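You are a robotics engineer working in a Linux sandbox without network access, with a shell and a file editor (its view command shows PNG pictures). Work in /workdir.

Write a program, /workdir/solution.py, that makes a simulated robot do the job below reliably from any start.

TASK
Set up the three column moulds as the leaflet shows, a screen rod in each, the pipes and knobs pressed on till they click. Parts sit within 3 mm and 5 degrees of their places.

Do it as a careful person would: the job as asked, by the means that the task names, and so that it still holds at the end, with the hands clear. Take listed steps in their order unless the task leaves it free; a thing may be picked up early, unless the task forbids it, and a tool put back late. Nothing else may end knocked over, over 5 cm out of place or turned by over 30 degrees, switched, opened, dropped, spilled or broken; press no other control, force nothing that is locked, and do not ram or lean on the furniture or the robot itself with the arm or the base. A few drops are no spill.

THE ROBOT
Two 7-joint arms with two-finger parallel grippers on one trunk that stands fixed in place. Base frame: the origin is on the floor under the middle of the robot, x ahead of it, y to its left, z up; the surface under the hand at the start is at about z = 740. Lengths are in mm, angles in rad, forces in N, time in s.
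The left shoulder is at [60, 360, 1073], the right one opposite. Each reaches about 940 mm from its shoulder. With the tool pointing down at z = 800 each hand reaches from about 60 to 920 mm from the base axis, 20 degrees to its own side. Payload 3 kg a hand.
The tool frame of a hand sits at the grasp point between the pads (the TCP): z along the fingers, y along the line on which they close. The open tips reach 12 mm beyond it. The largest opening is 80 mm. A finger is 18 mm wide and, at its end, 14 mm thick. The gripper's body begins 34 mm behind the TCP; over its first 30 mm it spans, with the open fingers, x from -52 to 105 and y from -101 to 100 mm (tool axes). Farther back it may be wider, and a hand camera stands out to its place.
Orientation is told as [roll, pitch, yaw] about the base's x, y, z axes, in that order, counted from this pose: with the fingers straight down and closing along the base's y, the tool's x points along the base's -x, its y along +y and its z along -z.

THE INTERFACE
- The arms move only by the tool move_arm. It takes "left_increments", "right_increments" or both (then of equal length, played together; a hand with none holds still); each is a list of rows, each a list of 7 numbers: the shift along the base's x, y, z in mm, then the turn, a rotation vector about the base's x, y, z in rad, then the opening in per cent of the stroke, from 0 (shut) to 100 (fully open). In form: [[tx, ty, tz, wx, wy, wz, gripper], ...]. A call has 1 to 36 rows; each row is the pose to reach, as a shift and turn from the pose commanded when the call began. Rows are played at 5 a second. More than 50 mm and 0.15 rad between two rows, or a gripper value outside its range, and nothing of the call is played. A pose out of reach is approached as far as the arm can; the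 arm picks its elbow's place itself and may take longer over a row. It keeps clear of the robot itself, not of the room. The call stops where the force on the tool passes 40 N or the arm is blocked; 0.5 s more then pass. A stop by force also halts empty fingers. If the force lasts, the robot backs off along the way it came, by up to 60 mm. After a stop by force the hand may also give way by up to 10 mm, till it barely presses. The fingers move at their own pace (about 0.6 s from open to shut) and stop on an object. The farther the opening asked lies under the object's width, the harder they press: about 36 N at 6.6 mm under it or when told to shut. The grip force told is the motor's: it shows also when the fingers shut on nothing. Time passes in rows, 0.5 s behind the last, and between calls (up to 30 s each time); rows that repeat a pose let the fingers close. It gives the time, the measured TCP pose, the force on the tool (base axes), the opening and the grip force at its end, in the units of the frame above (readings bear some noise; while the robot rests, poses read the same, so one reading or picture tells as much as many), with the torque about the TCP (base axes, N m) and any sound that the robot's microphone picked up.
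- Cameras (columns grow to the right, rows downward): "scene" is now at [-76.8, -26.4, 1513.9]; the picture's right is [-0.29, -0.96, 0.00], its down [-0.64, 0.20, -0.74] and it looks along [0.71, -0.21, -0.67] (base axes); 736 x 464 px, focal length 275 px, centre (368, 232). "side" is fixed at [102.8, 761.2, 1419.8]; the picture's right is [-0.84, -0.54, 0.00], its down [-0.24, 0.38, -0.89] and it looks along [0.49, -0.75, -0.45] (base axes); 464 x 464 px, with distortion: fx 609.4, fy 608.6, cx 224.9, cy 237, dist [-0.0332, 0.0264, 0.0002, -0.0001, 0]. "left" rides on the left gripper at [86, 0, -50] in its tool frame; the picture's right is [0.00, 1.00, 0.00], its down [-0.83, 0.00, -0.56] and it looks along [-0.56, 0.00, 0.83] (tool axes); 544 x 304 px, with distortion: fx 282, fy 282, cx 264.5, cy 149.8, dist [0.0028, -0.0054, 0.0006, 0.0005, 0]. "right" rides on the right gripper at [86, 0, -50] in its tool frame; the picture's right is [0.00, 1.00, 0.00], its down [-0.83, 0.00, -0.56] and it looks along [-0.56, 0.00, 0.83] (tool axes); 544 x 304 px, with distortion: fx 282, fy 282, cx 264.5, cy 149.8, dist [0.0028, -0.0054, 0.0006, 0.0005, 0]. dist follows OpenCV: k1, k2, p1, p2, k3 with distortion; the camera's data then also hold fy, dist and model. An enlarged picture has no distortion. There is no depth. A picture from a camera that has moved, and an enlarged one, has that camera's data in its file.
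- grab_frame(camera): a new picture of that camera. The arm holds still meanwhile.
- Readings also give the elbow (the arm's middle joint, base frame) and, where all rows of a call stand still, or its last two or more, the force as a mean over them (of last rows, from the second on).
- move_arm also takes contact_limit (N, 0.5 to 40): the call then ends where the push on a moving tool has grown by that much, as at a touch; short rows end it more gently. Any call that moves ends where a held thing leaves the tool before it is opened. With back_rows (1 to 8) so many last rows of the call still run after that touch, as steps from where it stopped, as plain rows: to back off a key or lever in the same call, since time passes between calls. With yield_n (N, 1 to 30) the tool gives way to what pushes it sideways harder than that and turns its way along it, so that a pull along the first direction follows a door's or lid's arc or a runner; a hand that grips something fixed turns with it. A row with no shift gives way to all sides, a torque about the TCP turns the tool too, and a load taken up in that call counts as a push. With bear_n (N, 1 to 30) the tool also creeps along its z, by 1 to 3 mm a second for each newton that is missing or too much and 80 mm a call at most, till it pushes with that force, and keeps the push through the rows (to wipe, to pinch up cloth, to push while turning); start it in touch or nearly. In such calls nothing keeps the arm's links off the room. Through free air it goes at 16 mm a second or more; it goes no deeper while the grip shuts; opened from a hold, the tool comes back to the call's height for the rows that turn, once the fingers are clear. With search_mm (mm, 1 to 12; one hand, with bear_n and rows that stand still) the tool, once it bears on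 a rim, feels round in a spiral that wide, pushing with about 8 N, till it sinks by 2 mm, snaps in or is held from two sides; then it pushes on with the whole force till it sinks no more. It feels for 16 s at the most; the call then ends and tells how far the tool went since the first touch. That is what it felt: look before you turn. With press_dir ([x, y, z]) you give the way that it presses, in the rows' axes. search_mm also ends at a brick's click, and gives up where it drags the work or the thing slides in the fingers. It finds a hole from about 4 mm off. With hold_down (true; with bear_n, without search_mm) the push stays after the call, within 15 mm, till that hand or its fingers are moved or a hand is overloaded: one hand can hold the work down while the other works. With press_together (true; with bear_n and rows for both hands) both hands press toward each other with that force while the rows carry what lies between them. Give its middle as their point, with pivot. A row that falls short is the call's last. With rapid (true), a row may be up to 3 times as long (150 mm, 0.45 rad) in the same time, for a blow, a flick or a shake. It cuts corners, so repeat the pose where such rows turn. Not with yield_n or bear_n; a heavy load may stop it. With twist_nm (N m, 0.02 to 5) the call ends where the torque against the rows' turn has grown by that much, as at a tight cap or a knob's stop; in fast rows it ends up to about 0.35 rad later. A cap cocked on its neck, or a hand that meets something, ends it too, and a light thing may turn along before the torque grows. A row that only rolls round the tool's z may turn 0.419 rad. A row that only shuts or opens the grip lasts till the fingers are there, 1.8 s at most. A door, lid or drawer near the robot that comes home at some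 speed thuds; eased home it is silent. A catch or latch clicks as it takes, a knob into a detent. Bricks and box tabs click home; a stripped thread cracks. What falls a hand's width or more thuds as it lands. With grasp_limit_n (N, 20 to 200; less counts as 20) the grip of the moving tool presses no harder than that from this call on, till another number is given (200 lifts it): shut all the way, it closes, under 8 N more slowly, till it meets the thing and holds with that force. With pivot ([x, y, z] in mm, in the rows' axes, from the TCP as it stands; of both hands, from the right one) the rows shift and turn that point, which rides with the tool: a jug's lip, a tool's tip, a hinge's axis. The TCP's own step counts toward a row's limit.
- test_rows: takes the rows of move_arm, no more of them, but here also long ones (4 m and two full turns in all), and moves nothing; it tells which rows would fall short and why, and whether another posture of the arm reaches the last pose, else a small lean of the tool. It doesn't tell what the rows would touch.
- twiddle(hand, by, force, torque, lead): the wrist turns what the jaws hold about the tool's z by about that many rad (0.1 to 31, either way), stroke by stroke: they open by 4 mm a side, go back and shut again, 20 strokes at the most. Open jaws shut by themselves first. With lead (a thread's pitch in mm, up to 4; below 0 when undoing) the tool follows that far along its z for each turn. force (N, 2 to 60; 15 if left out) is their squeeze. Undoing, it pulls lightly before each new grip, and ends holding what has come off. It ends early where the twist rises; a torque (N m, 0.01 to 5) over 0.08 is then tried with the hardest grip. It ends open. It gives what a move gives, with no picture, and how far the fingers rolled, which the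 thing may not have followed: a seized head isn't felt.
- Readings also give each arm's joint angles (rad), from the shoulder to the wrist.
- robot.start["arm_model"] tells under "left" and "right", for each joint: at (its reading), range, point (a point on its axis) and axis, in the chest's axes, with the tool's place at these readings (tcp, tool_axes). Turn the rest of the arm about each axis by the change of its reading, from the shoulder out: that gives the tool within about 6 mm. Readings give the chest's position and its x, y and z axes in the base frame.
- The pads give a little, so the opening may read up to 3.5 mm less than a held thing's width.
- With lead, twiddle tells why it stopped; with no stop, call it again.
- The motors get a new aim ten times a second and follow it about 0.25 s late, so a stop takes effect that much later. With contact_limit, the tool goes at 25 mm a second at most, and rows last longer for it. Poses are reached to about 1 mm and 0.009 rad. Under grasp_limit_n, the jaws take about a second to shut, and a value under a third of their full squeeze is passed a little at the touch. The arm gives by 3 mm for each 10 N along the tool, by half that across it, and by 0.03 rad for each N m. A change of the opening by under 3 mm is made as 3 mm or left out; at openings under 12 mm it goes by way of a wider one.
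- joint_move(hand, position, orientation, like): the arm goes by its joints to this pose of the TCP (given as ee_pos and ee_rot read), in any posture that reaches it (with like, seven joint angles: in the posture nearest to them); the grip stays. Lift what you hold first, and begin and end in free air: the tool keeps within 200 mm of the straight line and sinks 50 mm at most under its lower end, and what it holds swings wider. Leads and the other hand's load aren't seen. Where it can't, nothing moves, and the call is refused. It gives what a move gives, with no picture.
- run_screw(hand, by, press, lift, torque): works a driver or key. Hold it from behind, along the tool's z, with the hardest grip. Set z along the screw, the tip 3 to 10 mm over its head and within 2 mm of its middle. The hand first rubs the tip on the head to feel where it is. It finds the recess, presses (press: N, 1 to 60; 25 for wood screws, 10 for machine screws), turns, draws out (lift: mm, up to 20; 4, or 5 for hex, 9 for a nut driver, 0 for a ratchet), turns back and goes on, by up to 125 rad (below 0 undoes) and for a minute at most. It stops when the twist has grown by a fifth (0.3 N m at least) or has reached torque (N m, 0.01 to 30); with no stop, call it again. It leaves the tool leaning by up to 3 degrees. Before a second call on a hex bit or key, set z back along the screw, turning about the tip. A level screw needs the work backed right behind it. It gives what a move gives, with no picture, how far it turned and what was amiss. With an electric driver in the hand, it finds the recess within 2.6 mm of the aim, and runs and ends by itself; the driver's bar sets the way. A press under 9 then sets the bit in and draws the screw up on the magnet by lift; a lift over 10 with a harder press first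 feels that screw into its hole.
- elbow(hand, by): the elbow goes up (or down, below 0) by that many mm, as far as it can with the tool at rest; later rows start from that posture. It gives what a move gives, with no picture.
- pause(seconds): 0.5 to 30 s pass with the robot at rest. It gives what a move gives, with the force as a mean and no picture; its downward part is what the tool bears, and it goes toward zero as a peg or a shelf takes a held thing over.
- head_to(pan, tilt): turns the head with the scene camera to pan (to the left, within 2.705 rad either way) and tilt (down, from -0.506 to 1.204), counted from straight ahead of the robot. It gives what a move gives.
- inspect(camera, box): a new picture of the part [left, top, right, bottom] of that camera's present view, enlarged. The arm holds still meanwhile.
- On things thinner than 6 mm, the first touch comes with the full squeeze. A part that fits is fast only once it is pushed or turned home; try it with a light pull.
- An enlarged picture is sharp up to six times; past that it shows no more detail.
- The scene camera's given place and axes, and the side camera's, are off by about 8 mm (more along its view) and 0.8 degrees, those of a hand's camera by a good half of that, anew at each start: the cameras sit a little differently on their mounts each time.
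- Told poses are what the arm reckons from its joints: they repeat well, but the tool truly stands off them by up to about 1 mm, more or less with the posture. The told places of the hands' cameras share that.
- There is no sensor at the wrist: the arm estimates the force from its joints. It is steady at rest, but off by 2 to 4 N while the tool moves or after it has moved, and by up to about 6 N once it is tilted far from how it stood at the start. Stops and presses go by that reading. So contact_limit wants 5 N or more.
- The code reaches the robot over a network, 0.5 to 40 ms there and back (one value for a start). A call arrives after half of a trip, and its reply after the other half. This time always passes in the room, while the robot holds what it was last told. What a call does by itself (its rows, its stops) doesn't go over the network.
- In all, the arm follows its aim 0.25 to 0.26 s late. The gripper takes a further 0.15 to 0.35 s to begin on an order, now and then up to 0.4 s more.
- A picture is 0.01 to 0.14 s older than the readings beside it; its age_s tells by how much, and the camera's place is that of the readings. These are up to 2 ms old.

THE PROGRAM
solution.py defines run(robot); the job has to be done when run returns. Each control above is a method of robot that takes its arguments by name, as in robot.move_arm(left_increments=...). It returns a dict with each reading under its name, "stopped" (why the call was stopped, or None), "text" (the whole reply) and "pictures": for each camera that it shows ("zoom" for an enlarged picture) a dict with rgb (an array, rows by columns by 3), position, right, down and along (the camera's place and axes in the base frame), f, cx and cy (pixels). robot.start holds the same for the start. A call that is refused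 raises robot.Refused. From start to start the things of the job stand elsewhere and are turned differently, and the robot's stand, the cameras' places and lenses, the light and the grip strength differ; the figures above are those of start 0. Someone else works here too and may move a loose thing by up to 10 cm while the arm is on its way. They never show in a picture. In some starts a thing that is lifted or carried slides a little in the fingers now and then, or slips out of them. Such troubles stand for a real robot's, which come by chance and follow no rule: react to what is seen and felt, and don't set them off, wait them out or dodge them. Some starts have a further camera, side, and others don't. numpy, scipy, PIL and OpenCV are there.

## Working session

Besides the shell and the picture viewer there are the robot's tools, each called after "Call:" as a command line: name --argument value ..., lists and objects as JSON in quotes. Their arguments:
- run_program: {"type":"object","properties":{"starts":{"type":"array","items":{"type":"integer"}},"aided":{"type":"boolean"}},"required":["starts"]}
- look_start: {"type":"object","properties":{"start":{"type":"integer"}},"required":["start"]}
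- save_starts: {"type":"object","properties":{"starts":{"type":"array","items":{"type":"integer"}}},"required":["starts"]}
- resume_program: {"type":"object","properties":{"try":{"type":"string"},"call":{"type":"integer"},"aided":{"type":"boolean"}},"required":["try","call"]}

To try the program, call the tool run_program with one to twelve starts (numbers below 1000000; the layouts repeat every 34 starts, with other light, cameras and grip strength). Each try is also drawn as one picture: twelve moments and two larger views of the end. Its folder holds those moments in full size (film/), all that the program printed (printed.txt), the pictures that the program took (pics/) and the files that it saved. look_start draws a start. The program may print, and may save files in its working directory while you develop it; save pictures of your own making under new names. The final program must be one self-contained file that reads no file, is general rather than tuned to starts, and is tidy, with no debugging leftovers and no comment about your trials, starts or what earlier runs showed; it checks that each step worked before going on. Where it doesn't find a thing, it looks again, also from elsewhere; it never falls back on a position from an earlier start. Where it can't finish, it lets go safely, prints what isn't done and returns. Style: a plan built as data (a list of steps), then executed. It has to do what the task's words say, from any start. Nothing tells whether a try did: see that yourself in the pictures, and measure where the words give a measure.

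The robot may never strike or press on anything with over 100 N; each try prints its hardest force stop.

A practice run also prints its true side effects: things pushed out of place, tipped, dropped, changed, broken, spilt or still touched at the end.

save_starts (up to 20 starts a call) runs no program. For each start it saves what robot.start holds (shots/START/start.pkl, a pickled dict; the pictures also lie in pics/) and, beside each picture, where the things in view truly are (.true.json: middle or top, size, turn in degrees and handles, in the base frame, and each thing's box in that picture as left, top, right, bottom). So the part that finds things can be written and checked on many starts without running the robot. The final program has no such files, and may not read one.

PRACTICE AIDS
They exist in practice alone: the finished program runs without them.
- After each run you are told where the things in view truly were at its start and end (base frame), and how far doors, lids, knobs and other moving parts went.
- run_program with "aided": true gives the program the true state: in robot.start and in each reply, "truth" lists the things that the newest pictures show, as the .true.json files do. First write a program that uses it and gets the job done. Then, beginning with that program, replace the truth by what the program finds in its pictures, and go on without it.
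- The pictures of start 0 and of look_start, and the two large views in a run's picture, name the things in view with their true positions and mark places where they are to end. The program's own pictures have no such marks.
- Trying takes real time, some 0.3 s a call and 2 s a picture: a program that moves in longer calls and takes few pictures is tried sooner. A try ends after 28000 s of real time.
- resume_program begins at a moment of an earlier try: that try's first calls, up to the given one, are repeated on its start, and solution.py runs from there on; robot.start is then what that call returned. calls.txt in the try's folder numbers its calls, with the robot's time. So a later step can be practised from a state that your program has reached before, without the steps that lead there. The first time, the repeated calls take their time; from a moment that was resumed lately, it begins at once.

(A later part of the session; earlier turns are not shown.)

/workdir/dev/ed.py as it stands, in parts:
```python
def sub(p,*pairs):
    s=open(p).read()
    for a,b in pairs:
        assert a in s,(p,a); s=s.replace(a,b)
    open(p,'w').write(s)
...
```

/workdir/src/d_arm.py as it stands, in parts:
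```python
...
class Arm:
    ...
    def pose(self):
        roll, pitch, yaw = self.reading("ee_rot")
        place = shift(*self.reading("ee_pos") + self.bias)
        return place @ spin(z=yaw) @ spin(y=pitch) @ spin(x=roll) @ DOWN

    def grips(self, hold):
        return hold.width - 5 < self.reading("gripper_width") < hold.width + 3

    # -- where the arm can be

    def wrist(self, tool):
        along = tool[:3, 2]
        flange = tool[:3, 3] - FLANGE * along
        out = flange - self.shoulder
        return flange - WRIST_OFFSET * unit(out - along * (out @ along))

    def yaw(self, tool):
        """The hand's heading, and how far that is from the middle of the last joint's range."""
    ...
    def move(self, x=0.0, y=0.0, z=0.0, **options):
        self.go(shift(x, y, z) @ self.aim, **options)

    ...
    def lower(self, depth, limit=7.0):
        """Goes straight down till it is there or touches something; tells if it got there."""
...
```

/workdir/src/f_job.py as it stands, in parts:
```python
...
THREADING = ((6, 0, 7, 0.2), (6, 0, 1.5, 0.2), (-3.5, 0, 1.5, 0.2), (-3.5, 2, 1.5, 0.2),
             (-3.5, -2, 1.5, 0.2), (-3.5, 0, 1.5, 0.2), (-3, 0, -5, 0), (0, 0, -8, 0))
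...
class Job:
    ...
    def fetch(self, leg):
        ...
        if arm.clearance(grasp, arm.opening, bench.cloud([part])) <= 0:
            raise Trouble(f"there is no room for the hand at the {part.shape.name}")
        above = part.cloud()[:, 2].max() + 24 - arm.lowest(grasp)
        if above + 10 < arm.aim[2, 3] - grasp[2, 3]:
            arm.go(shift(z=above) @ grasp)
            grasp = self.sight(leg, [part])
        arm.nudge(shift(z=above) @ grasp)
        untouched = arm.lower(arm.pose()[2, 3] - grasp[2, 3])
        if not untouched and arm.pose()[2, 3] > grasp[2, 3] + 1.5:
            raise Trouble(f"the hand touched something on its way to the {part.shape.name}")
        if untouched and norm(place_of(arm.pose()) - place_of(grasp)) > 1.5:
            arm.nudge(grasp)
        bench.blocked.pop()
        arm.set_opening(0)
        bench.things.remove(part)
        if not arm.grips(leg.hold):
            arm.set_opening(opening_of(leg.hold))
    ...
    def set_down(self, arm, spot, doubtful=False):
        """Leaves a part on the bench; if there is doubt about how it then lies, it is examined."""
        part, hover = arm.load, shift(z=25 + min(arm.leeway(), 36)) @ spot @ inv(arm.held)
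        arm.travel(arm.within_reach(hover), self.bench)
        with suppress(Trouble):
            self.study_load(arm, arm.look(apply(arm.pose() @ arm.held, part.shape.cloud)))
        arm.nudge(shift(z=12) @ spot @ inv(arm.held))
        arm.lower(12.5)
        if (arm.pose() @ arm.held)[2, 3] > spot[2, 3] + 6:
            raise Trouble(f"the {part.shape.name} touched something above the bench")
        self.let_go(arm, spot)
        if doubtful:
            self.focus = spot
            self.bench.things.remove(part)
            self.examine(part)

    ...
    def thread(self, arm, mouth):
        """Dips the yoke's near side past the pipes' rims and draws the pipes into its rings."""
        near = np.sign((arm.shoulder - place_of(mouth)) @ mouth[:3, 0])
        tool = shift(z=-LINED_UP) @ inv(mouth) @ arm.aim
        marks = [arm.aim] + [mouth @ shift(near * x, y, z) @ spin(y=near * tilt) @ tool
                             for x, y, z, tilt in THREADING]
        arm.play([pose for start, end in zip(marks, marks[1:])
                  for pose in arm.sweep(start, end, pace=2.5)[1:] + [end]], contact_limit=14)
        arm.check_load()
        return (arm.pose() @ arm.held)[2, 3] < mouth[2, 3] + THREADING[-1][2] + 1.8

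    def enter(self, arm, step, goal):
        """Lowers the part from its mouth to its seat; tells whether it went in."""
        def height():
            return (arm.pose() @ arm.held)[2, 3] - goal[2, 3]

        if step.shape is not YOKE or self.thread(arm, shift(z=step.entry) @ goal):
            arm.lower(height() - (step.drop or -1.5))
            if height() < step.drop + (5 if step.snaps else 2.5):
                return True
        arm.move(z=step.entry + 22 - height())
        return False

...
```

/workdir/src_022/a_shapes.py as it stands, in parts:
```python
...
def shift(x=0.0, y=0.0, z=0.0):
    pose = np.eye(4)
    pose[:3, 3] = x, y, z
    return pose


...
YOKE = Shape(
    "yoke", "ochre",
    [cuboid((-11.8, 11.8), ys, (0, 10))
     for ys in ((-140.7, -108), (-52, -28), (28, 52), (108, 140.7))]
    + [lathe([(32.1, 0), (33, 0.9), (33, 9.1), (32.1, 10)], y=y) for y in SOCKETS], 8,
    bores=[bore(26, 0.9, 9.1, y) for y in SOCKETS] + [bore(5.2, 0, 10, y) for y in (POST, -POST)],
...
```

```bash
cd /workdir && ls; ls runs | tail -8; ls runs/029* 2>/dev/null | head -30; cat build.py dev/wrap.py dev/x_corner.py
```

```text
build.py
dev
lay.py
pics
runs
shots
solution.py
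src
src_012
src_019
src_022
start0
027_start69
027_start70
027_start73
027_start82
028_start47
029_start36
029_start41
029_start52
runs/029_start36:
calls.txt
film
film.png
log.txt
pics
printed.txt
solution.py
state_0023.pkl
state_0040.pkl
state_0102.pkl
v0025_sight.jpg
v0032_aim.jpg
v0040_seat.jpg
v0042_sight.jpg
v0049_aim.jpg
v0057_seat.jpg
v0059_sight.jpg
v0077_sight.jpg
v0090_sight.jpg
v0106_susp.jpg
v0112_ident.jpg
v0116_sight.jpg
v0143_ident.jpg
v0145_sight.jpg
v0152_aim.jpg
v0160_seat.jpg

runs/029_start41:
calls.txt
"""build.py final | dev [steps=N] [state=FILE] [verbose=1] [keep=1] [extra=FILE]"""
import sys,glob,base64,zlib,re
o=dict(a.split('=') for a in sys.argv[2:])
s=''.join(open(f).read().strip('\n')+'\n\n\n' for f in sorted(glob.glob('src/[a-y]_*.py'))).rstrip('\n')+'\n'
if sys.argv[1]=='dev':
    st=base64.b64encode(zlib.compress(open(o['state'],'rb').read())).decode() if 'state' in o else None
    c0=int(re.findall(r'state_(\d+)',o['state'])[0]) if st else 0
    s+='\nSTEPS=%s; VERBOSE=%s; KEEP=%s; CALL0=%d; STATE=%r\n'%(o.get('steps'),o.get('verbose',0),o.get('keep',0),c0,st)+open('dev/wrap.py').read()
    if 'extra' in o: s+=open(o['extra']).read()
open('solution.py','w').write(s); compile(s,'solution.py','exec'); print(len(s.split('\n')),'lines')


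# ================================================================ development wrapper
import pickle, time, base64, zlib, traceback
np.set_printoptions(precision=2, suppress=True, linewidth=200)
SH = {s.name: s for s in [*KIT, BASE]}
class D: calls = 0; t = 0; truth = None; n = 0; job = None; seen = {}; shots = []
def log(*a):
    with open('log.txt', 'a') as h: print('%4d %5.0f' % (D.calls, D.t), *a, file=h)
_print = print
def print(*a, **k):
    if 'file' not in k: log('PRINT', *a)
    _print(*a, **k)
class Spy:
    def __init__(s, robot): s.r = robot; s.start = robot.start; s.Refused = robot.Refused
    def __getattr__(s, name):
        def call(**k):
            r = getattr(s.r, name)(**k); D.calls += 1; D.t = r.get('t', D.t)
            if r.get('truth'): D.truth = r['truth']
            x = [l for l in r['text'].split('\n') if l.startswith(('heard', 'stops'))]
            x = [l for l in x if l.startswith('heard')]
            if (r.get('stopped') and 'by as much' not in r['stopped']) or x: log('      !', (r.get('stopped') or '')[:400], x, *([r['text'][:1200]] if 'its limit' in (r.get('stopped') or '') else []))
            return r
        return call
def draw(v, things, others=None, window=0.6):
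    im = np.uint8(v.rgb).copy(); k = 2
    im = cv2.resize(im, None, fx=k, fy=k, interpolation=cv2.INTER_CUBIC)
    for t in things:
        e, _ = v.edges(t, window, v.cover([o for o in (things if others is None else others) if o is not t]))
        if e is None: continue
        for u, w, g in zip(v.project(e.points), e.weights, e.gaps):
            cv2.circle(im, tuple(np.int32(((u + .5) * k - .5) * 16)), 12, (0, 255, 255) if w > .25 and abs(g) < window else (255, 0, 0), -1, cv2.LINE_AA, 4)
    return cv2.rotate(im, cv2.ROTATE_180)
def save(im, tag): cv2.imwrite('v%04d_%s.jpg' % (D.calls, tag), im[..., ::-1], [cv2.IMWRITE_JPEG_QUALITY, 85])
def tdiff(t):
    c = [x for x in D.truth or [] if x['name'].split()[-1] == t.shape.name]
    if not c: return ''
    mid = apply(t.pose, (0, 0, t.shape.height / 2)); x = min(c, key=lambda x: norm(mid - x['centre']))
    return 'true%s tilt %s d=%s' % (x['centre'], x.get('tilt'), mid - x['centre'])
def patch(cls, name):
    def deco(f):
        old = getattr(cls, name)
        setattr(cls, name, lambda self, *a, **k: f(old, self, *a, **k))
    return deco
def six(p): return '%s %s' % (place_of(p), (turn_of(p) * 1000).round())
def foot(arm): return arm.pose() @ arm.held
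class Pk(pickle.Pickler):
    def persistent_id(s, o):
        if isinstance(o, Shape): return o.name
        if isinstance(o, Spy): return 'robot'
        if o is _Job: return 'class _Job'
        if isinstance(o, type) and globals().get(o.__name__) is o and o.__module__ == _Job.__module__: return 'class ' + o.__name__
def dump(o, f):
    with open(f, 'wb') as h: Pk(h).dump(o)
@patch(Job, 'survey')
def _(old, s):
    t0 = time.process_time(); old(s); b = s.bench
    log('survey cpu %.0f' % (time.process_time() - t0), 'base', six(b.base.pose), 'cam', six(s.right.camera.error), 'missing', [k.name for k in KIT if b.missing(k)])
    log(' '.join('%s%s' % (t.shape.name[0], place_of(t.pose)[:2].round(1)) for t in b.loose()))
@patch(Job, 'calibrate_left')
def _(old, s): old(s); log('left cam', six(s.left.camera.error))
@patch(Job, 'perform')
def _(old, s, step):
    if step in s.placed: return
    keep = [(a.reply, a.wide) for a in s.arms]
    for a in s.arms:
        a.reply = {k: v for k, v in a.reply.items() if k not in ('pictures', 'truth')}; a.wide = dict(a.wide, rgb=np.zeros(a.wide['rgb'].shape, np.uint8))
    dump(s, 'state_%04d.pkl' % D.calls)
    log('== STEP', PLAN.index(step), step.shape.name, step.y); old(s, step)
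@patch(Job, 'fetch')
def _(old, s, leg):
    log('fetch', leg.arm.side, leg.thing.shape.name, place_of(leg.source)[:2], 'lean %.2f' % tilt_of(leg.grip @ DOWN), 'hold', leg.hold.width, leg.hold.short, 'final' if leg.final else place_of(leg.goal)[:2], 'cost %.0f' % leg.cost)
    old(s, leg); a = leg.arm
    log('   held', six(a.held @ leg.grip), 'w', a.reading('gripper_width'), 'grip', a.reading('gripper_force'))
@patch(Job, 'sight')
def _(old, s, leg, things):
    p = leg.thing.pose
    try: return old(s, leg, things)
    finally:
        m = D.view.match(leg.thing, s.bench.things)
        log('   sight', place_of(leg.thing.pose)[:2] - place_of(p)[:2], '%.2f %.2f' % m, tdiff(leg.thing))
        if m.share < .7 or len(things) > 1: save(draw(D.view, s.bench.things, window=1), 'sight')
@patch(Arm, 'look')
def _(old, s, points=None):
    D.view = v = old(s, points)
    if KEEP: dump((np.uint8(v.rgb), {k: x for k, x in v.__dict__.items() if k != 'rgb'}, D.job.bench and D.job.bench.things, s.load, s.held, D.truth), 'view_%04d.pkl' % D.calls)
    return v
@patch(Job, 'study_load')
def _(old, s, arm, view):
    h = arm.held
    try: part = old(s, arm, view)
    except Trouble: save(draw(view, [Thing(arm.load.shape, view.tool @ h)]), 'lost'); raise
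    a, b = view.tool @ h, part.pose
    log('   inhand', place_of(b) - place_of(a), (turn_of(b @ inv(a)) * 1000).round(), '%.2f %.2f' % view.match(part, []), tdiff(part))
    D.part = part; return part
@patch(Job, 'take_aim')
def _(old, s, arm, step, seat):
    g = old(s, arm, step, seat); d = shift(*place_of(g) - place_of(seat))
    G = [Thing(t.shape, d @ t.pose) for t in s.guides(step)]; O = [D.part, *G] + [t for t in s.bench.things if t not in s.guides(step)]
    log('   aim', place_of(d), ['%.2f %.2f' % D.view.match(t, O) for t in G]); D.goal = g
    save(draw(D.view, [D.part, *G], O), 'aim'); return g
def state(a):
    o = 'F %s' % a.reading('force')
    if a.load and getattr(D, 'goal', None) is not None and distance(foot(a), D.goal) < 20: o += ' foot %s tilt %.0f' % (place_of(foot(a)) - place_of(D.goal), 1000 * tilt_of(foot(a)))
    else: o += ' tcp %s' % place_of(a.pose())
    return o + ' w %.1f' % a.reading('gripper_width')
@patch(Job, 'thread')
def _(old, s, arm, *a):
    t0, f0 = arm.reading('ft_torque'), arm.reading('force'); r = old(s, arm, *a)
    log('   thread', r, 'dT', arm.reading('ft_torque') - t0, 'dF', arm.reading('force') - f0, state(arm)); return r
@patch(Job, 'line_up')
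def _(old, s, arm, *a): old(s, arm, *a); log('   lined', state(arm))
@patch(Arm, 'lower')
def _(old, s, *a, **k): r = old(s, *a, **k); log('   lower', r, state(s)); return r
@patch(Arm, 'play')
def _(old, s, poses, **k):
    r = old(s, poses, **k)
    if getattr(D, 'pressing', 0): D.fs.append(round(float(s.reading('force')[2])))
    return r
@patch(Arm, 'press')
def _(old, s, *a, **k):
    D.pressing, D.fs = 1, []; r = old(s, *a, **k); D.pressing = 0; log('   press', D.fs, s.snapped, state(s)); return r
@patch(Arm, 'grips')
def _(old, s, hold):
    r = old(s, hold)
    if not r: log('   NOGRIP', state(s))
    return r
_fit = fit
def fit(views, things, *a, **k):
    _fit(views, things, *a, **k); D.fitted = things[0]
@patch(Job, 'check_seat')
def _(old, s, arm, part):
    seat = part.pose; D.fitted = part
    try: old(s, arm, part)
    finally:
        t = D.fitted; O = [o for o in s.bench.things if o is not part]
        log('   seat', place_of(t.pose) - place_of(seat), (turn_of(t.pose @ inv(seat)) * 1000).round(), '%.2f %.2f' % D.view.match(t, O), tdiff(t))
        save(draw(D.view, [t], O), 'seat')
@patch(Arm, 'raise_elbow')
def _(old, s):
    def sw():
        along = unit(s.wrist(s.pose()) - s.shoulder); out = s.reading('elbow') - s.shoulder; out -= along * (out @ along)
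        return 'elbow %s sunk %.0f swivel %.0f' % (s.reading('elbow'), norm(out) * norm(along[:2]) - out[2], np.degrees(np.arctan2(out @ unit(np.cross((0, 0, 1), along)), out[2] / norm(along[:2]))))
    a, n, p = sw(), D.calls, s.pose(); old(s)
    if D.calls > n: log('   RAISE', a, '>', sw(), 'tool moved', place_of(s.pose()) - place_of(p))
    elif VERBOSE: log('   ', a)
@patch(Job, 'find_missing')
def _(old, s):
    m = [k.name for k in KIT if s.bench.missing(k)]; n = len(s.placed)
    if m: log('   missing', m, 'focus', place_of(s.focus))
    r = old(s)
    if m: log('   still missing', [k.name for k in KIT if s.bench.missing(k)], 'adopted', len(s.placed) - n)
    for x in D.truth or []:
        if m and x.get('tilt', 0) > 5: log('      tilted', x['name'], x['centre'], x['tilt'])
    return r
@patch(Bench, 'suspects')
def _(old, s, view, shape):
    t0 = time.process_time(); r = old(s, view, shape)
    log('   suspects', shape.name, ['%s %.0f (%.2f %.2f)' % (t.middle(), np.degrees(tilt_of(t.pose)), *view.match(t, s.things)) for t in r], 'cpu %.0f' % (time.process_time() - t0))
    save(draw(view, r + s.things, window=1.2), 'susp'); return r
@patch(Bench, 'identify')
def _(old, s, views, suspects):
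    t0 = time.process_time(); n = len(s.things); old(s, views, suspects); ok = len(s.things) > n
    t = s.things[-1] if ok else max(suspects, key=lambda t: s.rate(views, t))
    log('   identify', t.shape.name, ok, t.middle(), 'tilt %.0f head %.0f' % (np.degrees(tilt_of(t.pose)), np.degrees(np.arctan2(t.pose[1, 2], t.pose[0, 2]))), 'rate %.2f' % s.rate(views, t), len(views), tdiff(t), 'cpu %.0f' % (time.process_time() - t0))
    save(np.hstack([draw(v, [t], s.things)[::2, ::2] for v in views]), 'ident')
@patch(Planner, 'righting')
def _(old, s, part):
    t0 = time.process_time(); leg = old(s, part)
    log('   righting', part.shape.name, '%.0f' % np.degrees(tilt_of(part.pose)), leg and ('%s to tilt %.0f lift %.1f lean %.0f > %.0f' % (leg.thing.shape.name, np.degrees(tilt_of(leg.goal)), apply(leg.goal, leg.thing.shape.corners)[:, 2].min() - BENCH, np.degrees(tilt_of(leg.source @ leg.grip @ DOWN)), np.degrees(tilt_of(leg.goal @ leg.grip @ DOWN)))), 'cpu %.0f' % (time.process_time() - t0))
    return leg
@patch(Job, 'let_go')
def _(old, s, arm, *a):
    part = arm.load; log('   let go', state(arm)); old(s, arm, *a)
_run, _Job = run, Job
def run(robot):
    spy = Spy(robot); global Job
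    class Up(pickle.Unpickler):
        def persistent_load(s, n): return spy if n == 'robot' else globals()[n[6:]] if n.startswith('class ') else SH[n]
    if STATE:
        import io
        job = Up(io.BytesIO(zlib.decompress(base64.b64decode(STATE)))).load(); D.calls = CALL0
        job.bench.__dict__.setdefault('blocked', []); job.__dict__.setdefault('clicked', set())
    else: job = _Job(spy)
    D.job = job; Job = lambda r: job
    if STATE: _Job.survey = lambda s: None
    if STEPS is not None:
        f = _Job.perform; _Job.perform = lambda s, st: f(s, st) if PLAN.index(st) < STEPS else None
    t0 = time.time()
    try: _run(spy)
    except Exception: print(traceback.format_exc())
    print('END placed', len(job.placed), 'real %.0f s' % (time.time() - t0), 'cpu %.0f' % time.process_time())

_perform = _Job.perform
def scenario(s, step):
    if PLAN.index(step) == 2 and step not in s.placed:
        P = Planner(s.bench, s.arms, tight=True); part = s.bench.loose(BUNG)[0]; cloud = s.bench.cloud([part]); hold = Hold(44, 7, 26.5, final=False); legs = []
        for xy in ((858, 95), (855, 100), (850, 105)):
            for lean in FINE_LEANS:
                grip = grip_of(hold, lean); put = P.stance(s.left, ROUND, shift(*xy, BENCH), hold, grip, cloud)
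                take = put and P.stance(s.right, ROUND, shift(650, 0, BENCH), hold, grip, cloud)
                if put: legs.append(Leg(put[0], s.left, part, hold, grip, None, put[1], False))
            if legs: break
        leg = cheapest(legs); log('== CORNER', place_of(leg.goal), tilt_of(leg.grip @ DOWN))
        def onward(spot):
            t = P.stance(s.left, ROUND, spot, hold, leg.grip, cloud); return t and t[0]
        for _ in range(4):
            take = P.stance(s.left, ROUND, part.pose, hold, leg.grip, s.bench.cloud([part]))
            if take: break
            Q = Planner(s.bench, s.arms); first = Q.relay(part, onward) or Q.clear_way(part); s.fetch(first); s.set_down(first.arm, first.goal)
        s.fetch(leg._replace(source=take[1])); s.set_down(s.left, leg.goal); s.bench.things.remove(part); s.focus = leg.goal; log('== CORNER done')
    _perform(s, step)
_Job.perform = scenario
```

```bash
cd /workdir && for s in 36 41 52; do echo == $s; sed -n '/CORNER/,$p' runs/029_start$s/log.txt | cut -c1-220; done
```

```text
== 36
  57    86 == CORNER [858.  95. 740.] 0.23750000000000077
  57    86 fetch right pipe [754.29 -94.51] lean 0.00 hold 50 0.0 [672. -88.] cost 124
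  59    90    sight [-0.87  0.1 ] 0.98 0.92 true[754.0, -95.0, 795.0] tilt 0 d=[-0.58  0.6   0.  ]
  61    92    sight [-0.19  0.12] 0.96 0.90 true[754.0, -95.0, 795.0] tilt 0 d=[-0.76  0.71  0.  ]
  63    95    lower True F [-0.3 -1.3  0.8] tcp [752.6 -94.5 836.3] w 68.5
  64    97    held [-0.46  0.    0.1 ] [-0.  3. -4.] w 49.6 grip 37.0
  66   102    inhand [0.04 0.53 0.55] [ 5. -7.  5.] 0.59 0.99 true[673.0, -88.0, 846.0] tilt 0 d=[-1.34  0.78  0.85]
  68   104    lower True F [-0.2 -1.4  2.9] tcp [672.2 -88.6 836.1] w 49.6
  68   104    let go F [-0.2 -1.4  2.9] tcp [672.2 -88.6 836.1] w 49.6
  70   107 fetch left bung [837.87  -2.91] lean 0.47 hold 44 0.0 [600.   8.] cost 105
  75   117 left cam [-1.24 -1.11  3.08] [-4.  0. -1.]
  77   122    sight [ 2.74 -0.02] 1.00 1.00 true[839.0, -3.0, 757.0] tilt 0 d=[1.61 0.07 0.  ]
  79   124    sight [-0.49  0.41] 1.00 0.98 true[839.0, -3.0, 757.0] tilt 0 d=[1.13 0.48 0.  ]
  81   127    lower True F [-1.2  0.7 -0.1] tcp [839.9  -1.8 779.4] w 62.2
  82   128    held [ 0.09 -0.    0.86] [-1.  0.  3.] w 42.5 grip 36.5
  84   133    inhand [0.26 1.29 0.91] [ 1.  1. -1.] 0.60 1.00 true[599.0, 8.0, 792.0] tilt 0 d=[1.57 1.18 1.01]
  86   135    lower True F [0.8 0.5 1.9] tcp [599.2   6.8 779.5] w 42.5
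  86   135    let go F [0.8 0.5 1.9] tcp [599.2   6.8 779.5] w 42.5
  88   139 fetch left bung [600.   8.] lean 0.24 hold 44 0.0 [858.  95.] cost 76
  90   143    sight [-2.17 -1.09] 1.00 0.97 true[599.0, 7.0, 757.0] tilt 0 d=[-1.17 -0.09  0.  ]
  92   145    sight [-0.13 -0.61] 1.00 0.99 true[599.0, 7.0, 757.0] tilt 0 d=[-1.3 -0.7  0. ]
  94   148    lower True F [-0.9 -0.1 -0.7] tcp [596.9   6.4 780. ] w 58.5
  95   149    held [ 0.46  0.08 -0.28] [2. 3. 1.] w 42.2 grip 37.2
  97   156    inhand [1.18 0.89 0.64] [-1. -6.  1.] 0.62 1.00 true[857.0, 96.0, 789.0] tilt 1 d=[1.71 0.56 1.14]
 100   160    lower False F [ 0.   1.6 -0.7] tcp [856.   93.6 782.8] w 42.2
 100   160    let go F [ 0.   1.6 -0.7] tcp [856.   93.6 782.8] w 42.2
 102   164 == CORNER done
 102   164 == STEP 2 bung -80.0
 102   164    missing ['bung'] focus [858.  95. 740.]
 106   174    suspects bung ['[854.94  93.74 757.  ] 0 (1.00 0.63)'] cpu 0
 112   181    identify bung True [855.25  93.83 756.86] tilt 0 head -99 rate 0.78 3 true[856.0, 93.0, 757.0] tilt 0 d=[-0.75  0.83 -0.14] cpu 2
 112   181    still missing [] adopted 0
 112   181 fetch left bung [855.27  93.96] lean 0.21 hold 44 0.0 [600.   8.] cost 180
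 116   202    sight [2.62 0.38] 1.00 0.88 true[856.0, 93.0, 757.0] tilt 0 d=[ 1.87  1.2  -0.14]
 118   204    sight [-0.31  0.12] 1.00 0.97 true[856.0, 93.0, 757.0] tilt 0 d=[ 1.56  1.32 -0.14]
 121   208    lower True F [0.7 2.5 3.2] tcp [857.5  94.7 782.4] w 58.1
 123   210    held [-0.3   0.03  2.82] [ 2. -0. -4.] w 42.2 grip 36.7
 126   217    inhand [0.87 1.41 0.84] [ -0. -10.   3.] 0.66 1.00 true[600.0, 8.0, 790.0] tilt 1 d=[1.21 1.62 0.8 ]
 129   220    lower True F [-0.5  1.1  0.4] tcp [598.4   6.  787.7] w 42.2
 129   220 PRINT Trying again, as the bung touched something above the bench.
 131   228    inhand [ 0.33 -0.49  0.2 ] [-16.  -4.   1.] 0.66 1.00 true[601.0, 7.0, 789.0] tilt 1 d=[-1.12  0.46  0.39]
 134   231    lower True F [-0.9  2.1 -0.1] tcp [601.6   6.9 782.2] w 42.2
 134   231    let go F [-0.9  2.1 -0.1] tcp [601.6   6.9 782.2] w 42.2
 143   245    identify bung True [600.79   8.11 757.  ] tilt 0 head 0 rate 0.95 3 true[602.0, 8.0, 757.0] tilt 0 d=[-1.21  0.11  0.  ] cpu 2
 143   245 fetch right bung [600.79   8.11] lean 0.32 hold 44 0.0 final cost 31
 145   252    sight [ 0.35 -0.14] 0.95 0.95 true[602.0, 8.0, 757.0] tilt 0 d=[-0.85 -0.03  0.  ]
 147   254    sight [ 0.16 -0.1 ] 1.00 1.00 true[602.0, 8.0, 757.0] tilt 0 d=[-0.69 -0.13  0.  ]
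 149   256    lower True F [-1.2 -1.1  0.7] tcp [602.4   7.9 778.8] w 62.2
 150   258    held [ 0.71 -0.07 -0.05] [-1.  0.  4.] w 42.5 grip 36.7
 152   264    inhand [0.47 0.17 0.56] [2. 2. 1.] 0.68 1.00 true[825.0, -389.0, 801.0] tilt 0 d=[-0.2  -0.3   0.26]
 152   264    aim [ 0.22 -0.25  0.28] ['0.45 0.97']
 156   268    lined F [-0.2 -0.3 -0.5] foot [ 0.32  0.81 13.38] tilt 3 w 42.5
 157   269    lower True F [ 0.4 -0.6  1.9] foot [0.84 0.49 0.18] tilt 4 w 42.5
 157   269    let go F [ 0.4 -0.6  1.9] foot [0.84 0.49 0.18] tilt 4 w 42.5
 160   273    seat [0.36 0.42 0.41] [1. 2. 0.] 0.98 1.00 true[825.0, -389.0, 765.0] tilt 0 d=[-0.16 -0.1   0.41]
 161   276 PRINT Not done: the pipe at +80 mm along the base.
 161   276 PRINT Not done: the pipe at +0 mm along the base.
 161   276 PRINT Not done: the pipe at -80 mm along the base.
 161   276 PRINT Not done: the yoke at +0 mm along the base.
 161   276 PRINT Not done: the rod at +80 mm along the base.
 161   276 PRINT Not done: the rod at +0 mm along the base.
 161   276 PRINT Not done: the rod at -80 mm along the base.
 161   276 PRINT Not done: the lid at +80 mm along the base.
 161   276 PRINT Not done: the lid at +0 mm along the base.
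 161   276 PRINT Not done: the lid at -80 mm along the base.
 161   276 PRINT Not done: the knob at +80 mm along the base.
 161   276 PRINT Not done: the knob at +0 mm along the base.
 161   276 PRINT Not done: the knob at -80 mm along the base.
 161   276 PRINT END placed 3 real 492 s cpu 35
== 41
  57    92 == CORNER [858.  95. 740.] 0.23750000000000077
  57    92 fetch left bung [833.25 -23.82] lean 0.60 hold 44 0.0 [624.   8.] cost 141
  62   102 left cam [-3.33  1.87  1.41] [ 1.  4. -1.]
  65   107    sight [-1.97 -0.39] 1.00 1.00 true[833.0, -24.0, 757.0] tilt 0 d=[-1.72 -0.21  0.  ]
  67   110    sight [-0.02  0.26] 1.00 1.00 true[833.0, -24.0, 757.0] tilt 0 d=[-1.74  0.06  0.  ]
  69   112    lower True F [-1.5  1.5 -1.1] tcp [831.5 -24.2 778.6] w 62.0
  70   114    held [-0.45 -0.13 -0.17] [ 1. -2. -8.] w 42.5 grip 31.3
  72   120    inhand [ 0.4  -0.31  0.24] [ 0. -1.  2.] 0.55 1.00 true[626.0, 8.0, 792.0] tilt 1 d=[-1.6  -0.29 -0.46]
  74   122    lower True F [-0.8 -1.8 -1.7] tcp [623.7   8.1 779.2] w 42.5
  74   122    let go F [-0.8 -1.8 -1.7] tcp [623.7   8.1 779.2] w 42.5
  76   126 fetch left bung [624.   8.] lean 0.24 hold 44 0.0 [858.  95.] cost 76
  78   129    sight [1.43 0.36] 1.00 1.00 true[626.0, 9.0, 757.0] tilt 0 d=[-0.57 -0.64  0.  ]
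  80   131    sight [ 0.08 -0.2 ] 1.00 0.99 true[626.0, 9.0, 757.0] tilt 0 d=[-0.49 -0.85  0.  ]
  82   134    lower True F [-0.3 -2.3 -0.4] tcp [625.3   8.3 779.7] w 58.5
  83   136    held [-0.06  0.2  -0.61] [5. 1. 2.] w 42.2 grip 30.7
  85   143    inhand [-0.34  0.1  -0.1 ] [ 2.  6. -2.] 0.63 1.00 true[859.0, 95.0, 789.0] tilt 0 d=[-1.47  0.1   0.4 ]
  88   147    lower False F [-2.6 -1.6 -0.5] tcp [857.7  95.3 784. ] w 42.2
  88   147    let go F [-2.6 -1.6 -0.5] tcp [857.7  95.3 784. ] w 42.2
  90   151 == CORNER done
  90   151 == STEP 2 bung -80.0
  90   151    missing ['bung'] focus [858.  95. 740.]
  94   161    suspects bung ['[860.19  95.28 757.  ] 0 (1.00 0.66)'] cpu 0
 100   168    identify bung True [860.45  95.34 757.  ] tilt 0 head 0 rate 0.83 3 true[860.0, 95.0, 757.0] tilt 0 d=[0.45 0.34 0.  ] cpu 2
 100   168    still missing [] adopted 0
 100   168 fetch left bung [860.45  95.34] lean 0.24 hold 44 0.0 [624.   8.] cost 189
 104   189    sight [-2.08 -0.75] 1.00 0.94 true[860.0, 95.0, 757.0] tilt 0 d=[-1.64 -0.41  0.  ]
 106   191    sight [-0.4  0.4] 1.00 0.98 true[860.0, 95.0, 757.0] tilt 0 d=[-2.04 -0.01  0.  ]
 109   195    lower False F [ 0.4 -2.5 -1.7] tcp [857.6  94.8 784. ] w 58.3
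 109   195 PRINT Trying again, as the hand touched something on its way to the bung.
 109   195 fetch left bung [857.96  94.99] lean 0.24 hold 44 2 [624.   8.] cost 190
 111   205    sight [ 0.61 -0.21] 1.00 1.00 true[860.0, 95.0, 757.0] tilt 0 d=[-1.42 -0.22  0.  ]
 113   207    sight [-0.56 -0.35] 1.00 0.99 true[860.0, 95.0, 757.0] tilt 0 d=[-1.99 -0.57  0.  ]
 116   211    lower False F [-1.4  0.9 -1.7] tcp [855.9  93.5 783.8] w 58.3
 116   211 PRINT Trying again, as the hand touched something on its way to the bung.
 116   211 PRINT Giving up, as no bung was found within reach.
 118   227 PRINT Not done: the bung at -80 mm along the base.
 118   227 PRINT Not done: the pipe at +80 mm along the base.
 118   227 PRINT Not done: the pipe at +0 mm along the base.
 118   227 PRINT Not done: the pipe at -80 mm along the base.
 118   227 PRINT Not done: the yoke at +0 mm along the base.
 118   227 PRINT Not done: the rod at +80 mm along the base.
 118   227 PRINT Not done: the rod at +0 mm along the base.
 118   227 PRINT Not done: the rod at -80 mm along the base.
 118   227 PRINT Not done: the lid at +80 mm along the base.
 118   227 PRINT Not done: the lid at +0 mm along the base.
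 118   227 PRINT Not done: the lid at -80 mm along the base.
 118   227 PRINT Not done: the knob at +80 mm along the base.
 118   227 PRINT Not done: the knob at +0 mm along the base.
 118   227 PRINT Not done: the knob at -80 mm along the base.
 118   227 PRINT END placed 2 real 406 s cpu 42
== 52
  58    89 == CORNER [858.  95. 740.] 0.23750000000000077
  58    89 fetch left bung [796.06  -9.05] lean 0.24 hold 44 0.0 [858.  95.] cost 76
  63    97 left cam [-6.44  0.89 -4.35] [1. 8. 2.]
  65   100    sight [ 0.21 -1.96] 1.00 0.92 true[797.0, -10.0, 757.0] tilt 0 d=[-0.73 -1.01  0.  ]
  67   102    sight [-0.35 -0.02] 1.00 0.97 true[797.0, -10.0, 757.0] tilt 0 d=[-1.08 -1.03  0.  ]
  69   105    lower True F [-1.1 -0.5  1. ] tcp [795.8 -11.6 780.5] w 58.1
  70   107    held [ 0.4   0.08 -0.19] [1. 0. 2.] w 42.2 grip 43.6
  72   113    inhand [0.28 0.03 0.38] [ 0. -2. -0.] 0.63 1.00 true[859.0, 95.0, 789.0] tilt 0 d=[-1.05  0.02  0.68]
  75   116    lower True F [ 0.9 -1.6  6.6] tcp [857.4  95.2 783.4] w 42.2
  75   116    let go F [ 0.9 -1.6  6.6] tcp [857.4  95.2 783.4] w 42.2
  77   120 == CORNER done
  77   120 == STEP 2 bung -80.0
  77   120    missing ['bung'] focus [858.  95. 740.]
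  81   131    suspects bung ['[859.23  97.08 757.  ] 0 (1.00 0.68)'] cpu 1
  87   138    identify bung True [858.61  97.03 756.22] tilt 1 head -109 rate 0.76 3 true[858.0, 96.0, 757.0] tilt 0 d=[ 0.61  1.03 -0.78] cpu 3
  87   138    still missing [] adopted 0
  87   138 fetch left bung [858.74  97.43] lean 0.21 hold 44 2 [600.   8.] cost 192
  91   160    sight [-1.25 -1.21] 1.00 0.92 true[858.0, 96.0, 757.0] tilt 0 d=[-0.64 -0.18 -0.78]
  93   162    sight [-0.62 -0.03] 1.00 0.97 true[858.0, 96.0, 757.0] tilt 0 d=[-1.26 -0.22 -0.78]
  96   166    lower False F [ 0.6 -0.7  2.7] tcp [854.5  96.  782.6] w 58.1
  96   166 PRINT Trying again, as the hand touched something on its way to the bung.
  96   166 PRINT Giving up, as no bung was found within reach.
  98   183 PRINT Not done: the bung at -80 mm along the base.
  98   183 PRINT Not done: the pipe at +80 mm along the base.
  98   183 PRINT Not done: the pipe at +0 mm along the base.
  98   183 PRINT Not done: the pipe at -80 mm along the base.
  98   183 PRINT Not done: the yoke at +0 mm along the base.
  98   183 PRINT Not done: the rod at +80 mm along the base.
  98   183 PRINT Not done: the rod at +0 mm along the base.
  98   183 PRINT Not done: the rod at -80 mm along the base.
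  98   183 PRINT Not done: the lid at +80 mm along the base.
  98   183 PRINT Not done: the lid at +0 mm along the base.
  98   183 PRINT Not done: the lid at -80 mm along the base.
  98   183 PRINT Not done: the knob at +80 mm along the base.
  98   183 PRINT Not done: the knob at +0 mm along the base.
  98   183 PRINT Not done: the knob at -80 mm along the base.
  98   183 PRINT END placed 2 real 328 s cpu 35
```

```bash
cd /workdir && sed -n 120,136p runs/029_start36/calls.txt | cut -c1-400; grep -n "^ 12[3-9]" runs/029_start36/log.txt
```

```text
120 207.3 s move_arm
121 208.0 s move_arm
122 209.0 s move_arm
123 210.5 s move_arm
124 215.9 s move_arm
125 216.8 s move_arm
126 216.8 s inspect
127 218.0 s move_arm
128 219.4 s move_arm
129 220.3 s move_arm
130 227.5 s move_arm
131 227.5 s inspect
132 228.7 s move_arm
133 230.1 s move_arm
134 230.8 s move_arm
135 232.3 s move_arm
136 234.6 s move_arm
63: 123   210    held [-0.3   0.03  2.82] [ 2. -0. -4.] w 42.2 grip 36.7
64: 126   217    inhand [0.87 1.41 0.84] [ -0. -10.   3.] 0.66 1.00 true[600.0, 8.0, 790.0] tilt 1 d=[1.21 1.62 0.8 ]
65: 129   220    lower True F [-0.5  1.1  0.4] tcp [598.4   6.  787.7] w 42.2
66: 129   220 PRINT Trying again, as the bung touched something above the bench.
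```

```bash
cd /workdir && cp -r src src_029 && python - <<'E'
import sys; sys.path.insert(0,'dev')
from ed import *
sub('src/f_job.py',
("arm.pose()[2, 3] > grasp[2, 3] + 1.5:","arm.pose()[2, 3] > grasp[2, 3] + 5:"),
("""        arm.lower(12.5)
        if (arm.pose() @ arm.held)[2, 3] > spot[2, 3] + 6:
""","""        arm.lower(arm.load_above(spot) + 0.5)
        if arm.load_above(spot) > 6:
"""),
("""        def height():
            return (arm.pose() @ arm.held)[2, 3] - goal[2, 3]

        if step.shape is not YOKE or self.thread(arm, shift(z=step.entry) @ goal):
            arm.lower(height() - (step.drop or -1.5))
            if height() < step.drop + (5 if step.snaps else 2.5):
                return True
        arm.move(z=step.entry + 22 - height())
""","""        if step.shape is not YOKE or self.thread(arm, shift(z=step.entry) @ goal):
            arm.lower(arm.load_above(goal) - (step.drop or -1.5))
            if arm.load_above(goal) < step.drop + (5 if step.snaps else 2.5):
                return True
        arm.move(z=step.entry + 22 - arm.load_above(goal))
"""),
("return (arm.pose() @ arm.held)[2, 3] < mouth[2, 3] + THREADING[-1][2] + 1.8","return arm.load_above(mouth) < THREADING[-1][2] + 1.8"))
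sub('src/d_arm.py',
("""    # -- where the arm can be
""","""    def load_above(self, pose):
        return (self.pose() @ self.held)[2, 3] - pose[2, 3]

    # -- where the arm can be
"""))
E
python build.py dev steps=3 extra=dev/x_corner.py
```

```text
1951 lines
```

Call:
run_program --starts '[41,52]' --aided true

```text
start 41: the program ran to its end; ended at 238 s after 125 calls; force stops 0; side effects: none; picture: runs/030_start41/film.png
truly, at the start (base frame, mm): foot bung middle [620.0, 40.0, 757.0], turned -119.0 degrees; flower screen rod middle [648.0, -446.0, 811.0], turned -67.0 degrees; guide lid middle [659.0, -621.0, 750.0], turned -101.0 degrees; foot bung middle [711.0, -26.0, 757.0], turned -101.0 degrees; flower screen rod middle [707.0, -532.0, 811.0], turned -119.0 degrees; guide lid middle [755.0, -655.0, 750.0], turned -93.0 degrees; foot bung middle [833.0, -24.0, 757.0], turned -72.0 degrees; flower screen rod middle [840.0, -506.0, 811.0], turned -112.0 degrees; guide lid middle [865.0, -595.0, 750.0], turned -89.0 degrees; pipe yoke middle [741.0, -308.0, 745.0], turned -92.0 degrees; mould pipe middle [627.0, -155.0, 795.0], turned 9.0 degrees; pull knob middle [591.0, -231.0, 751.0], turned -32.0 degrees; mould pipe middle [716.0, -100.0, 795.0], turned 0.0 degrees; pull knob middle [618.0, -318.0, 751.0], turned 3.0 degrees; mould pipe middle [809.0, -107.0, 795.0], turned -19.0 degrees; pull knob middle [659.0, -390.0, 751.0], turned 2.0 degrees
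truly, at the end (base frame, mm): foot bung middle [826.0, -230.0, 765.0], turned -110.0 degrees; flower screen rod middle [648.0, -446.0, 811.0], turned -67.0 degrees; guide lid middle [659.0, -621.0, 750.0], turned -101.0 degrees; foot bung middle [826.0, -309.0, 765.0], turned -93.0 degrees; flower screen rod middle [707.0, -532.0, 811.0], turned -119.0 degrees; guide lid middle [755.0, -655.0, 750.0], turned -93.0 degrees; foot bung middle [862.0, 79.0, 757.0], turned -136.0 degrees; flower screen rod middle [840.0, -506.0, 811.0], turned -112.0 degrees; guide lid middle [865.0, -595.0, 750.0], turned -89.0 degrees; pipe yoke middle [741.0, -308.0, 745.0], turned -92.0 degrees; mould pipe middle [627.0, -155.0, 795.0], turned 9.0 degrees; pull knob middle [591.0, -231.0, 751.0], turned -32.0 degrees; mould pipe middle [716.0, -100.0, 795.0], turned 0.0 degrees; pull knob middle [618.0, -318.0, 751.0], turned 3.0 degrees; mould pipe middle [809.0, -107.0, 795.0], turned -19.0 degrees; pull knob middle [659.0, -390.0, 751.0], turned 2.0 degrees
Trying again, as the fingers missed the bung.
Giving up, as no bung was found within reach.
Not done: the bung at -80 mm along the base.
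Not done: the pipe at +80 mm along the base.
Not done: the pipe at +0 mm along the base.
Not done: the pipe at -80 mm along the base.
Not done: the yoke at +0 mm along the base.
Not done: the rod at +80 mm along the base.
Not done: the rod at +0 mm along the base.
Not done: the rod at -80 mm along the base.
Not done: the lid at +80 mm along the base.
Not done: the lid at +0 mm along the base.
Not done: the lid at -80 mm along the base.
Not done: the knob at +80 mm along the base.
Not done: the knob at +0 mm along the base.
Not done: the knob at -80 mm along the base.
END placed 2 real 351 s cpu 44

start 52: the program ran to its end; ended at 201 s after 110 calls; force stops 0; side effects: none; picture: runs/030_start52/film.png
truly, at the start (base frame, mm): foot bung middle [605.0, 15.0, 757.0], turned -102.0 degrees; flower screen rod middle [665.0, -487.0, 811.0], turned -116.0 degrees; guide lid middle [607.0, -611.0, 750.0], turned -105.0 degrees; foot bung middle [693.0, 2.0, 757.0], turned -78.0 degrees; flower screen rod middle [756.0, -514.0, 811.0], turned -60.0 degrees; guide lid middle [700.0, -617.0, 750.0], turned -88.0 degrees; foot bung middle [797.0, -10.0, 757.0], turned -57.0 degrees; flower screen rod middle [881.0, -563.0, 811.0], turned -101.0 degrees; guide lid middle [807.0, -597.0, 750.0], turned -104.0 degrees; pipe yoke middle [740.0, -295.0, 745.0], turned -83.0 degrees; mould pipe middle [598.0, -139.0, 795.0], turned 9.0 degrees; pull knob middle [621.0, -199.0, 751.0], turned 11.0 degrees; mould pipe middle [703.0, -100.0, 795.0], turned 28.0 degrees; pull knob middle [624.0, -246.0, 751.0], turned 3.0 degrees; mould pipe middle [879.0, -117.0, 795.0], turned -20.0 degrees; pull knob middle [641.0, -415.0, 751.0], turned 4.0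 degrees
truly, at the end (base frame, mm): foot bung middle [825.0, -230.0, 765.0], turned -56.0 degrees; flower screen rod middle [665.0, -487.0, 811.0], turned -116.0 degrees; guide lid middle [607.0, -611.0, 750.0], turned -105.0 degrees; foot bung middle [824.0, -310.0, 765.0], turned -101.0 degrees; flower screen rod middle [756.0, -514.0, 811.0], turned -60.0 degrees; guide lid middle [700.0, -617.0, 750.0], turned -88.0 degrees; foot bung middle [866.0, 76.0, 757.0], turned -140.0 degrees; flower screen rod middle [881.0, -563.0, 811.0], turned -101.0 degrees; guide lid middle [807.0, -597.0, 750.0], turned -104.0 degrees; pipe yoke middle [740.0, -295.0, 745.0], turned -83.0 degrees; mould pipe middle [598.0, -139.0, 795.0], turned 9.0 degrees; pull knob middle [621.0, -199.0, 751.0], turned 11.0 degrees; mould pipe middle [703.0, -100.0, 795.0], turned 28.0 degrees; pull knob middle [624.0, -246.0, 751.0], turned 3.0 degrees; mould pipe middle [879.0, -117.0, 795.0], turned -20.0 degrees; pull knob middle [641.0, -415.0, 751.0], turned 4.0 degrees
Trying again, as the fingers missed the bung.
Giving up, as no bung was found within reach.
Not done: the bung at -80 mm along the base.
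Not done: the pipe at +80 mm along the base.
Not done: the pipe at +0 mm along the base.
Not done: the pipe at -80 mm along the base.
Not done: the yoke at +0 mm along the base.
Not done: the rod at +80 mm along the base.
Not done: the rod at +0 mm along the base.
Not done: the rod at -80 mm along the base.
Not done: the lid at +80 mm along the base.
Not done: the lid at +0 mm along the base.
Not done: the lid at -80 mm along the base.
Not done: the knob at +80 mm along the base.
Not done: the knob at +0 mm along the base.
Not done: the knob at -80 mm along the base.
END placed 2 real 290 s cpu 36
```

```bash
cd /workdir && for s in 41 52; do echo == $s; sed -n '/CORNER/,$p' runs/030_start$s/log.txt | grep -v "Not done" | cut -c1-220; done; ls runs/030_start41 runs/030_start41/pics | head -80
```

```text
== 41
  58    99 == CORNER [858.  95. 740.] 0.23750000000000077
  58    99 fetch left bung [833.57 -24.21] lean 0.47 hold 44 0.0 [624.   8.] cost 134
  63   109 left cam [-4.61  1.89  1.38] [ 1.  5. -5.]
  66   114    sight [-1.33  1.46] 1.00 1.00 true[833.0, -24.0, 757.0] tilt 0 d=[-0.76  1.26  0.  ]
  68   117    sight [-0.52 -0.46] 1.00 0.97 true[833.0, -24.0, 757.0] tilt 0 d=[-1.28  0.79  0.  ]
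  70   120    lower True F [-1.2 -0.2  0.1] tcp [832.  -23.3 779.5] w 62.0
  71   121    held [-0.38  0.14  0.62] [ 2. -1.  3.] w 42.2 grip 30.6
  73   127    inhand [0.   1.1  0.15] [ 3. -2. -1.] 0.59 1.00 true[626.0, 9.0, 792.0] tilt 0 d=[-1.62  0.2   0.05]
  76   130    lower True F [-1.3 -2.2 -1.7] tcp [623.7   6.9 779.3] w 42.2
  76   130    let go F [-1.3 -2.2 -1.7] tcp [623.7   6.9 779.3] w 42.2
  78   134 fetch left bung [624.   8.] lean 0.24 hold 44 0.0 [858.  95.] cost 76
  80   137    sight [-0.04 -1.81] 1.00 1.00 true[626.0, 7.0, 757.0] tilt 0 d=[-2.04 -0.81  0.  ]
  82   140    sight [ 0.03 -0.15] 1.00 0.99 true[626.0, 7.0, 757.0] tilt 0 d=[-2.01 -0.96  0.  ]
  84   142    lower True F [-0.7 -0.2 -2.8] tcp [623.7   6.2 780.6] w 58.3
  85   144    held [-0.41 -0.12  0.13] [-3.  5. -2.] w 42.5 grip 31.2
  87   152    inhand [-0.55  0.83  0.79] [ 3.  8. -2.] 0.63 1.00 true[859.0, 95.0, 790.0] tilt 0 d=[-1.48  0.92  0.29]
  90   155    lower False F [-2.7 -0.9  1.1] tcp [858.2  94.6 784.1] w 42.5
  90   155    let go F [-2.7 -0.9  1.1] tcp [858.2  94.6 784.1] w 42.5
  92   159 == CORNER done
  92   159 == STEP 2 bung -80.0
  92   159    missing ['bung'] focus [858.  95. 740.]
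  96   170    suspects bung ['[860.49  93.9  757.  ] 0 (1.00 0.66)'] cpu 0
 102   176    identify bung True [860.07  94.89 757.  ] tilt 0 head 0 rate 0.83 3 true[859.0, 95.0, 757.0] tilt 0 d=[ 1.07 -0.11  0.  ] cpu 2
 102   176    still missing [] adopted 0
 102   176 fetch left bung [860.07  94.89] lean 0.24 hold 44 0.0 [624.   8.] cost 188
 106   195    sight [-2.33  0.85] 1.00 0.95 true[859.0, 95.0, 757.0] tilt 0 d=[-1.26  0.75  0.  ]
 108   198    sight [ 0.4  -0.32] 1.00 0.99 true[859.0, 95.0, 757.0] tilt 0 d=[-0.87  0.43  0.  ]
 111   202    lower False F [-1.  -1.9 -0.9] tcp [857.4  94.8 784.4] w 58.3
 112   204    NOGRIP F [-1.8 -0.7  5.6] tcp [859.   95.2 788.5] w 0.0
 113   206 PRINT Trying again, as the fingers missed the bung.
 113   206    missing ['bung'] focus [858.9  95.4 788.6]
 118   219    suspects bung ['[862.83  78.99 757.  ] 0 (1.00 0.78)'] cpu 0
 124   225    identify bung True [863.08  79.4  757.  ] tilt 0 head 0 rate 0.83 3 true[862.0, 79.0, 757.0] tilt 0 d=[1.08 0.4  0.  ] cpu 2
 124   225    still missing [] adopted 0
 124   225 PRINT Giving up, as no bung was found within reach.
 125   238 PRINT END placed 2 real 351 s cpu 44
== 52
  58    90 == CORNER [858.  95. 740.] 0.23750000000000077
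  58    90 fetch left bung [796.83  -9.13] lean 0.24 hold 44 0.0 [858.  95.] cost 76
  63    98 left cam [-4.51  1.27 -5.04] [1. 5. 7.]
  65   101    sight [ 0.34 -4.12] 1.00 1.00 true[797.0, -10.0, 757.0] tilt 0 d=[ 0.16 -3.26  0.  ]
  67   104    sight [-0.94  0.73] 1.00 0.97 true[797.0, -10.0, 757.0] tilt 0 d=[-0.77 -2.52  0.  ]
  69   106    lower True F [ 0.2 -1.3  0.9] tcp [796.3 -12.9 779.8] w 58.1
  70   108    held [ 0.05  0.08 -0.07] [ 2.  6. -1.] w 42.2 grip 42.8
  72   114    inhand [-0.48 -1.29  1.13] [-1.  3. -0.] 0.63 1.00 true[859.0, 95.0, 789.0] tilt 0 d=[-1.44 -1.59  1.63]
  75   117    lower False F [-1.3 -0.2  3.8] tcp [857.5  97.  783.6] w 42.2
  75   117    let go F [-1.3 -0.2  3.8] tcp [857.5  97.  783.6] w 42.2
  77   121 == CORNER done
  77   121 == STEP 2 bung -80.0
  77   121    missing ['bung'] focus [858.  95. 740.]
  81   131    suspects bung ['[861.61  98.63 757.  ] 0 (1.00 0.67)'] cpu 1
  87   138    identify bung True [858.76  98.12 758.31] tilt 0 head 7 rate 0.72 3 true[859.0, 98.0, 757.0] tilt 0 d=[-0.24  0.12  1.31] cpu 2
  87   138    still missing [] adopted 0
  87   138 fetch left bung [858.65  98.1 ] lean 0.24 hold 44 0.0 [600.   8.] cost 182
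  91   159    sight [ 0.26 -2.43] 1.00 0.98 true[859.0, 98.0, 757.0] tilt 0 d=[ 0.02 -2.31  1.31]
  93   161    sight [-0.59  0.06] 1.00 0.99 true[859.0, 98.0, 757.0] tilt 0 d=[-0.57 -2.26  1.31]
  96   165    lower False F [-0.1  0.   2. ] tcp [858.9  95.4 783.5] w 58.1
  97   167    NOGRIP F [0.5 1.7 9.1] tcp [860.1  96.3 788.2] w 0.0
  98   169 PRINT Trying again, as the fingers missed the bung.
  98   169    missing ['bung'] focus [860.3  96.4 788.7]
 103   181    suspects bung ['[867.36  77.79 757.  ] 0 (1.00 0.79)'] cpu 1
 109   188    identify bung True [866.6   77.54 757.  ] tilt 0 head 0 rate 0.82 3 true[866.0, 76.0, 757.0] tilt 0 d=[0.6  1.54 0.  ] cpu 2
 109   188    still missing [] adopted 0
 109   188 PRINT Giving up, as no bung was found within reach.
 110   201 PRINT END placed 2 real 290 s cpu 36
runs/030_start41:
calls.txt
film
film.png
log.txt
pics
printed.txt
solution.py
state_0023.pkl
state_0041.pkl
state_0092.pkl
v0025_sight.jpg
v0032_aim.jpg
v0041_seat.jpg
v0043_sight.jpg
v0050_aim.jpg
v0058_seat.jpg
v0066_sight.jpg
v0080_sight.jpg
v0096_susp.jpg
v0102_ident.jpg
v0106_sight.jpg
v0118_susp.jpg
v0124_ident.jpg

runs/030_start41/pics:
000_left.json
000_left.png
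000_right.json
000_right.png
000_scene.json
000_scene.png
000_side.json
000_side.png
003_right.json
003_right.png
006_zoom.json
006_zoom.png
008_zoom.json
008_zoom.png
011_zoom.json
011_zoom.png
013_zoom.json
013_zoom.png
016_right.json
016_right.png
018_right.json
018_right.png
020_right.json
020_right.png
023_right.json
023_right.png
025_right.json
025_right.png
027_right.json
027_right.png
030_right.json
030_right.png
032_right.json
032_right.png
039_zoom.json
039_zoom.png
049_zoom.json
049_zoom.png
052_right.json
052_right.png
054_right.json
054_right.png
061_zoom.json
061_zoom.png
070_zoom.json
070_zoom.png
074_left.json
074_left.png
076_left.json
076_left.png
080_left.json
080_left.png
082_left.json
082_left.png
```

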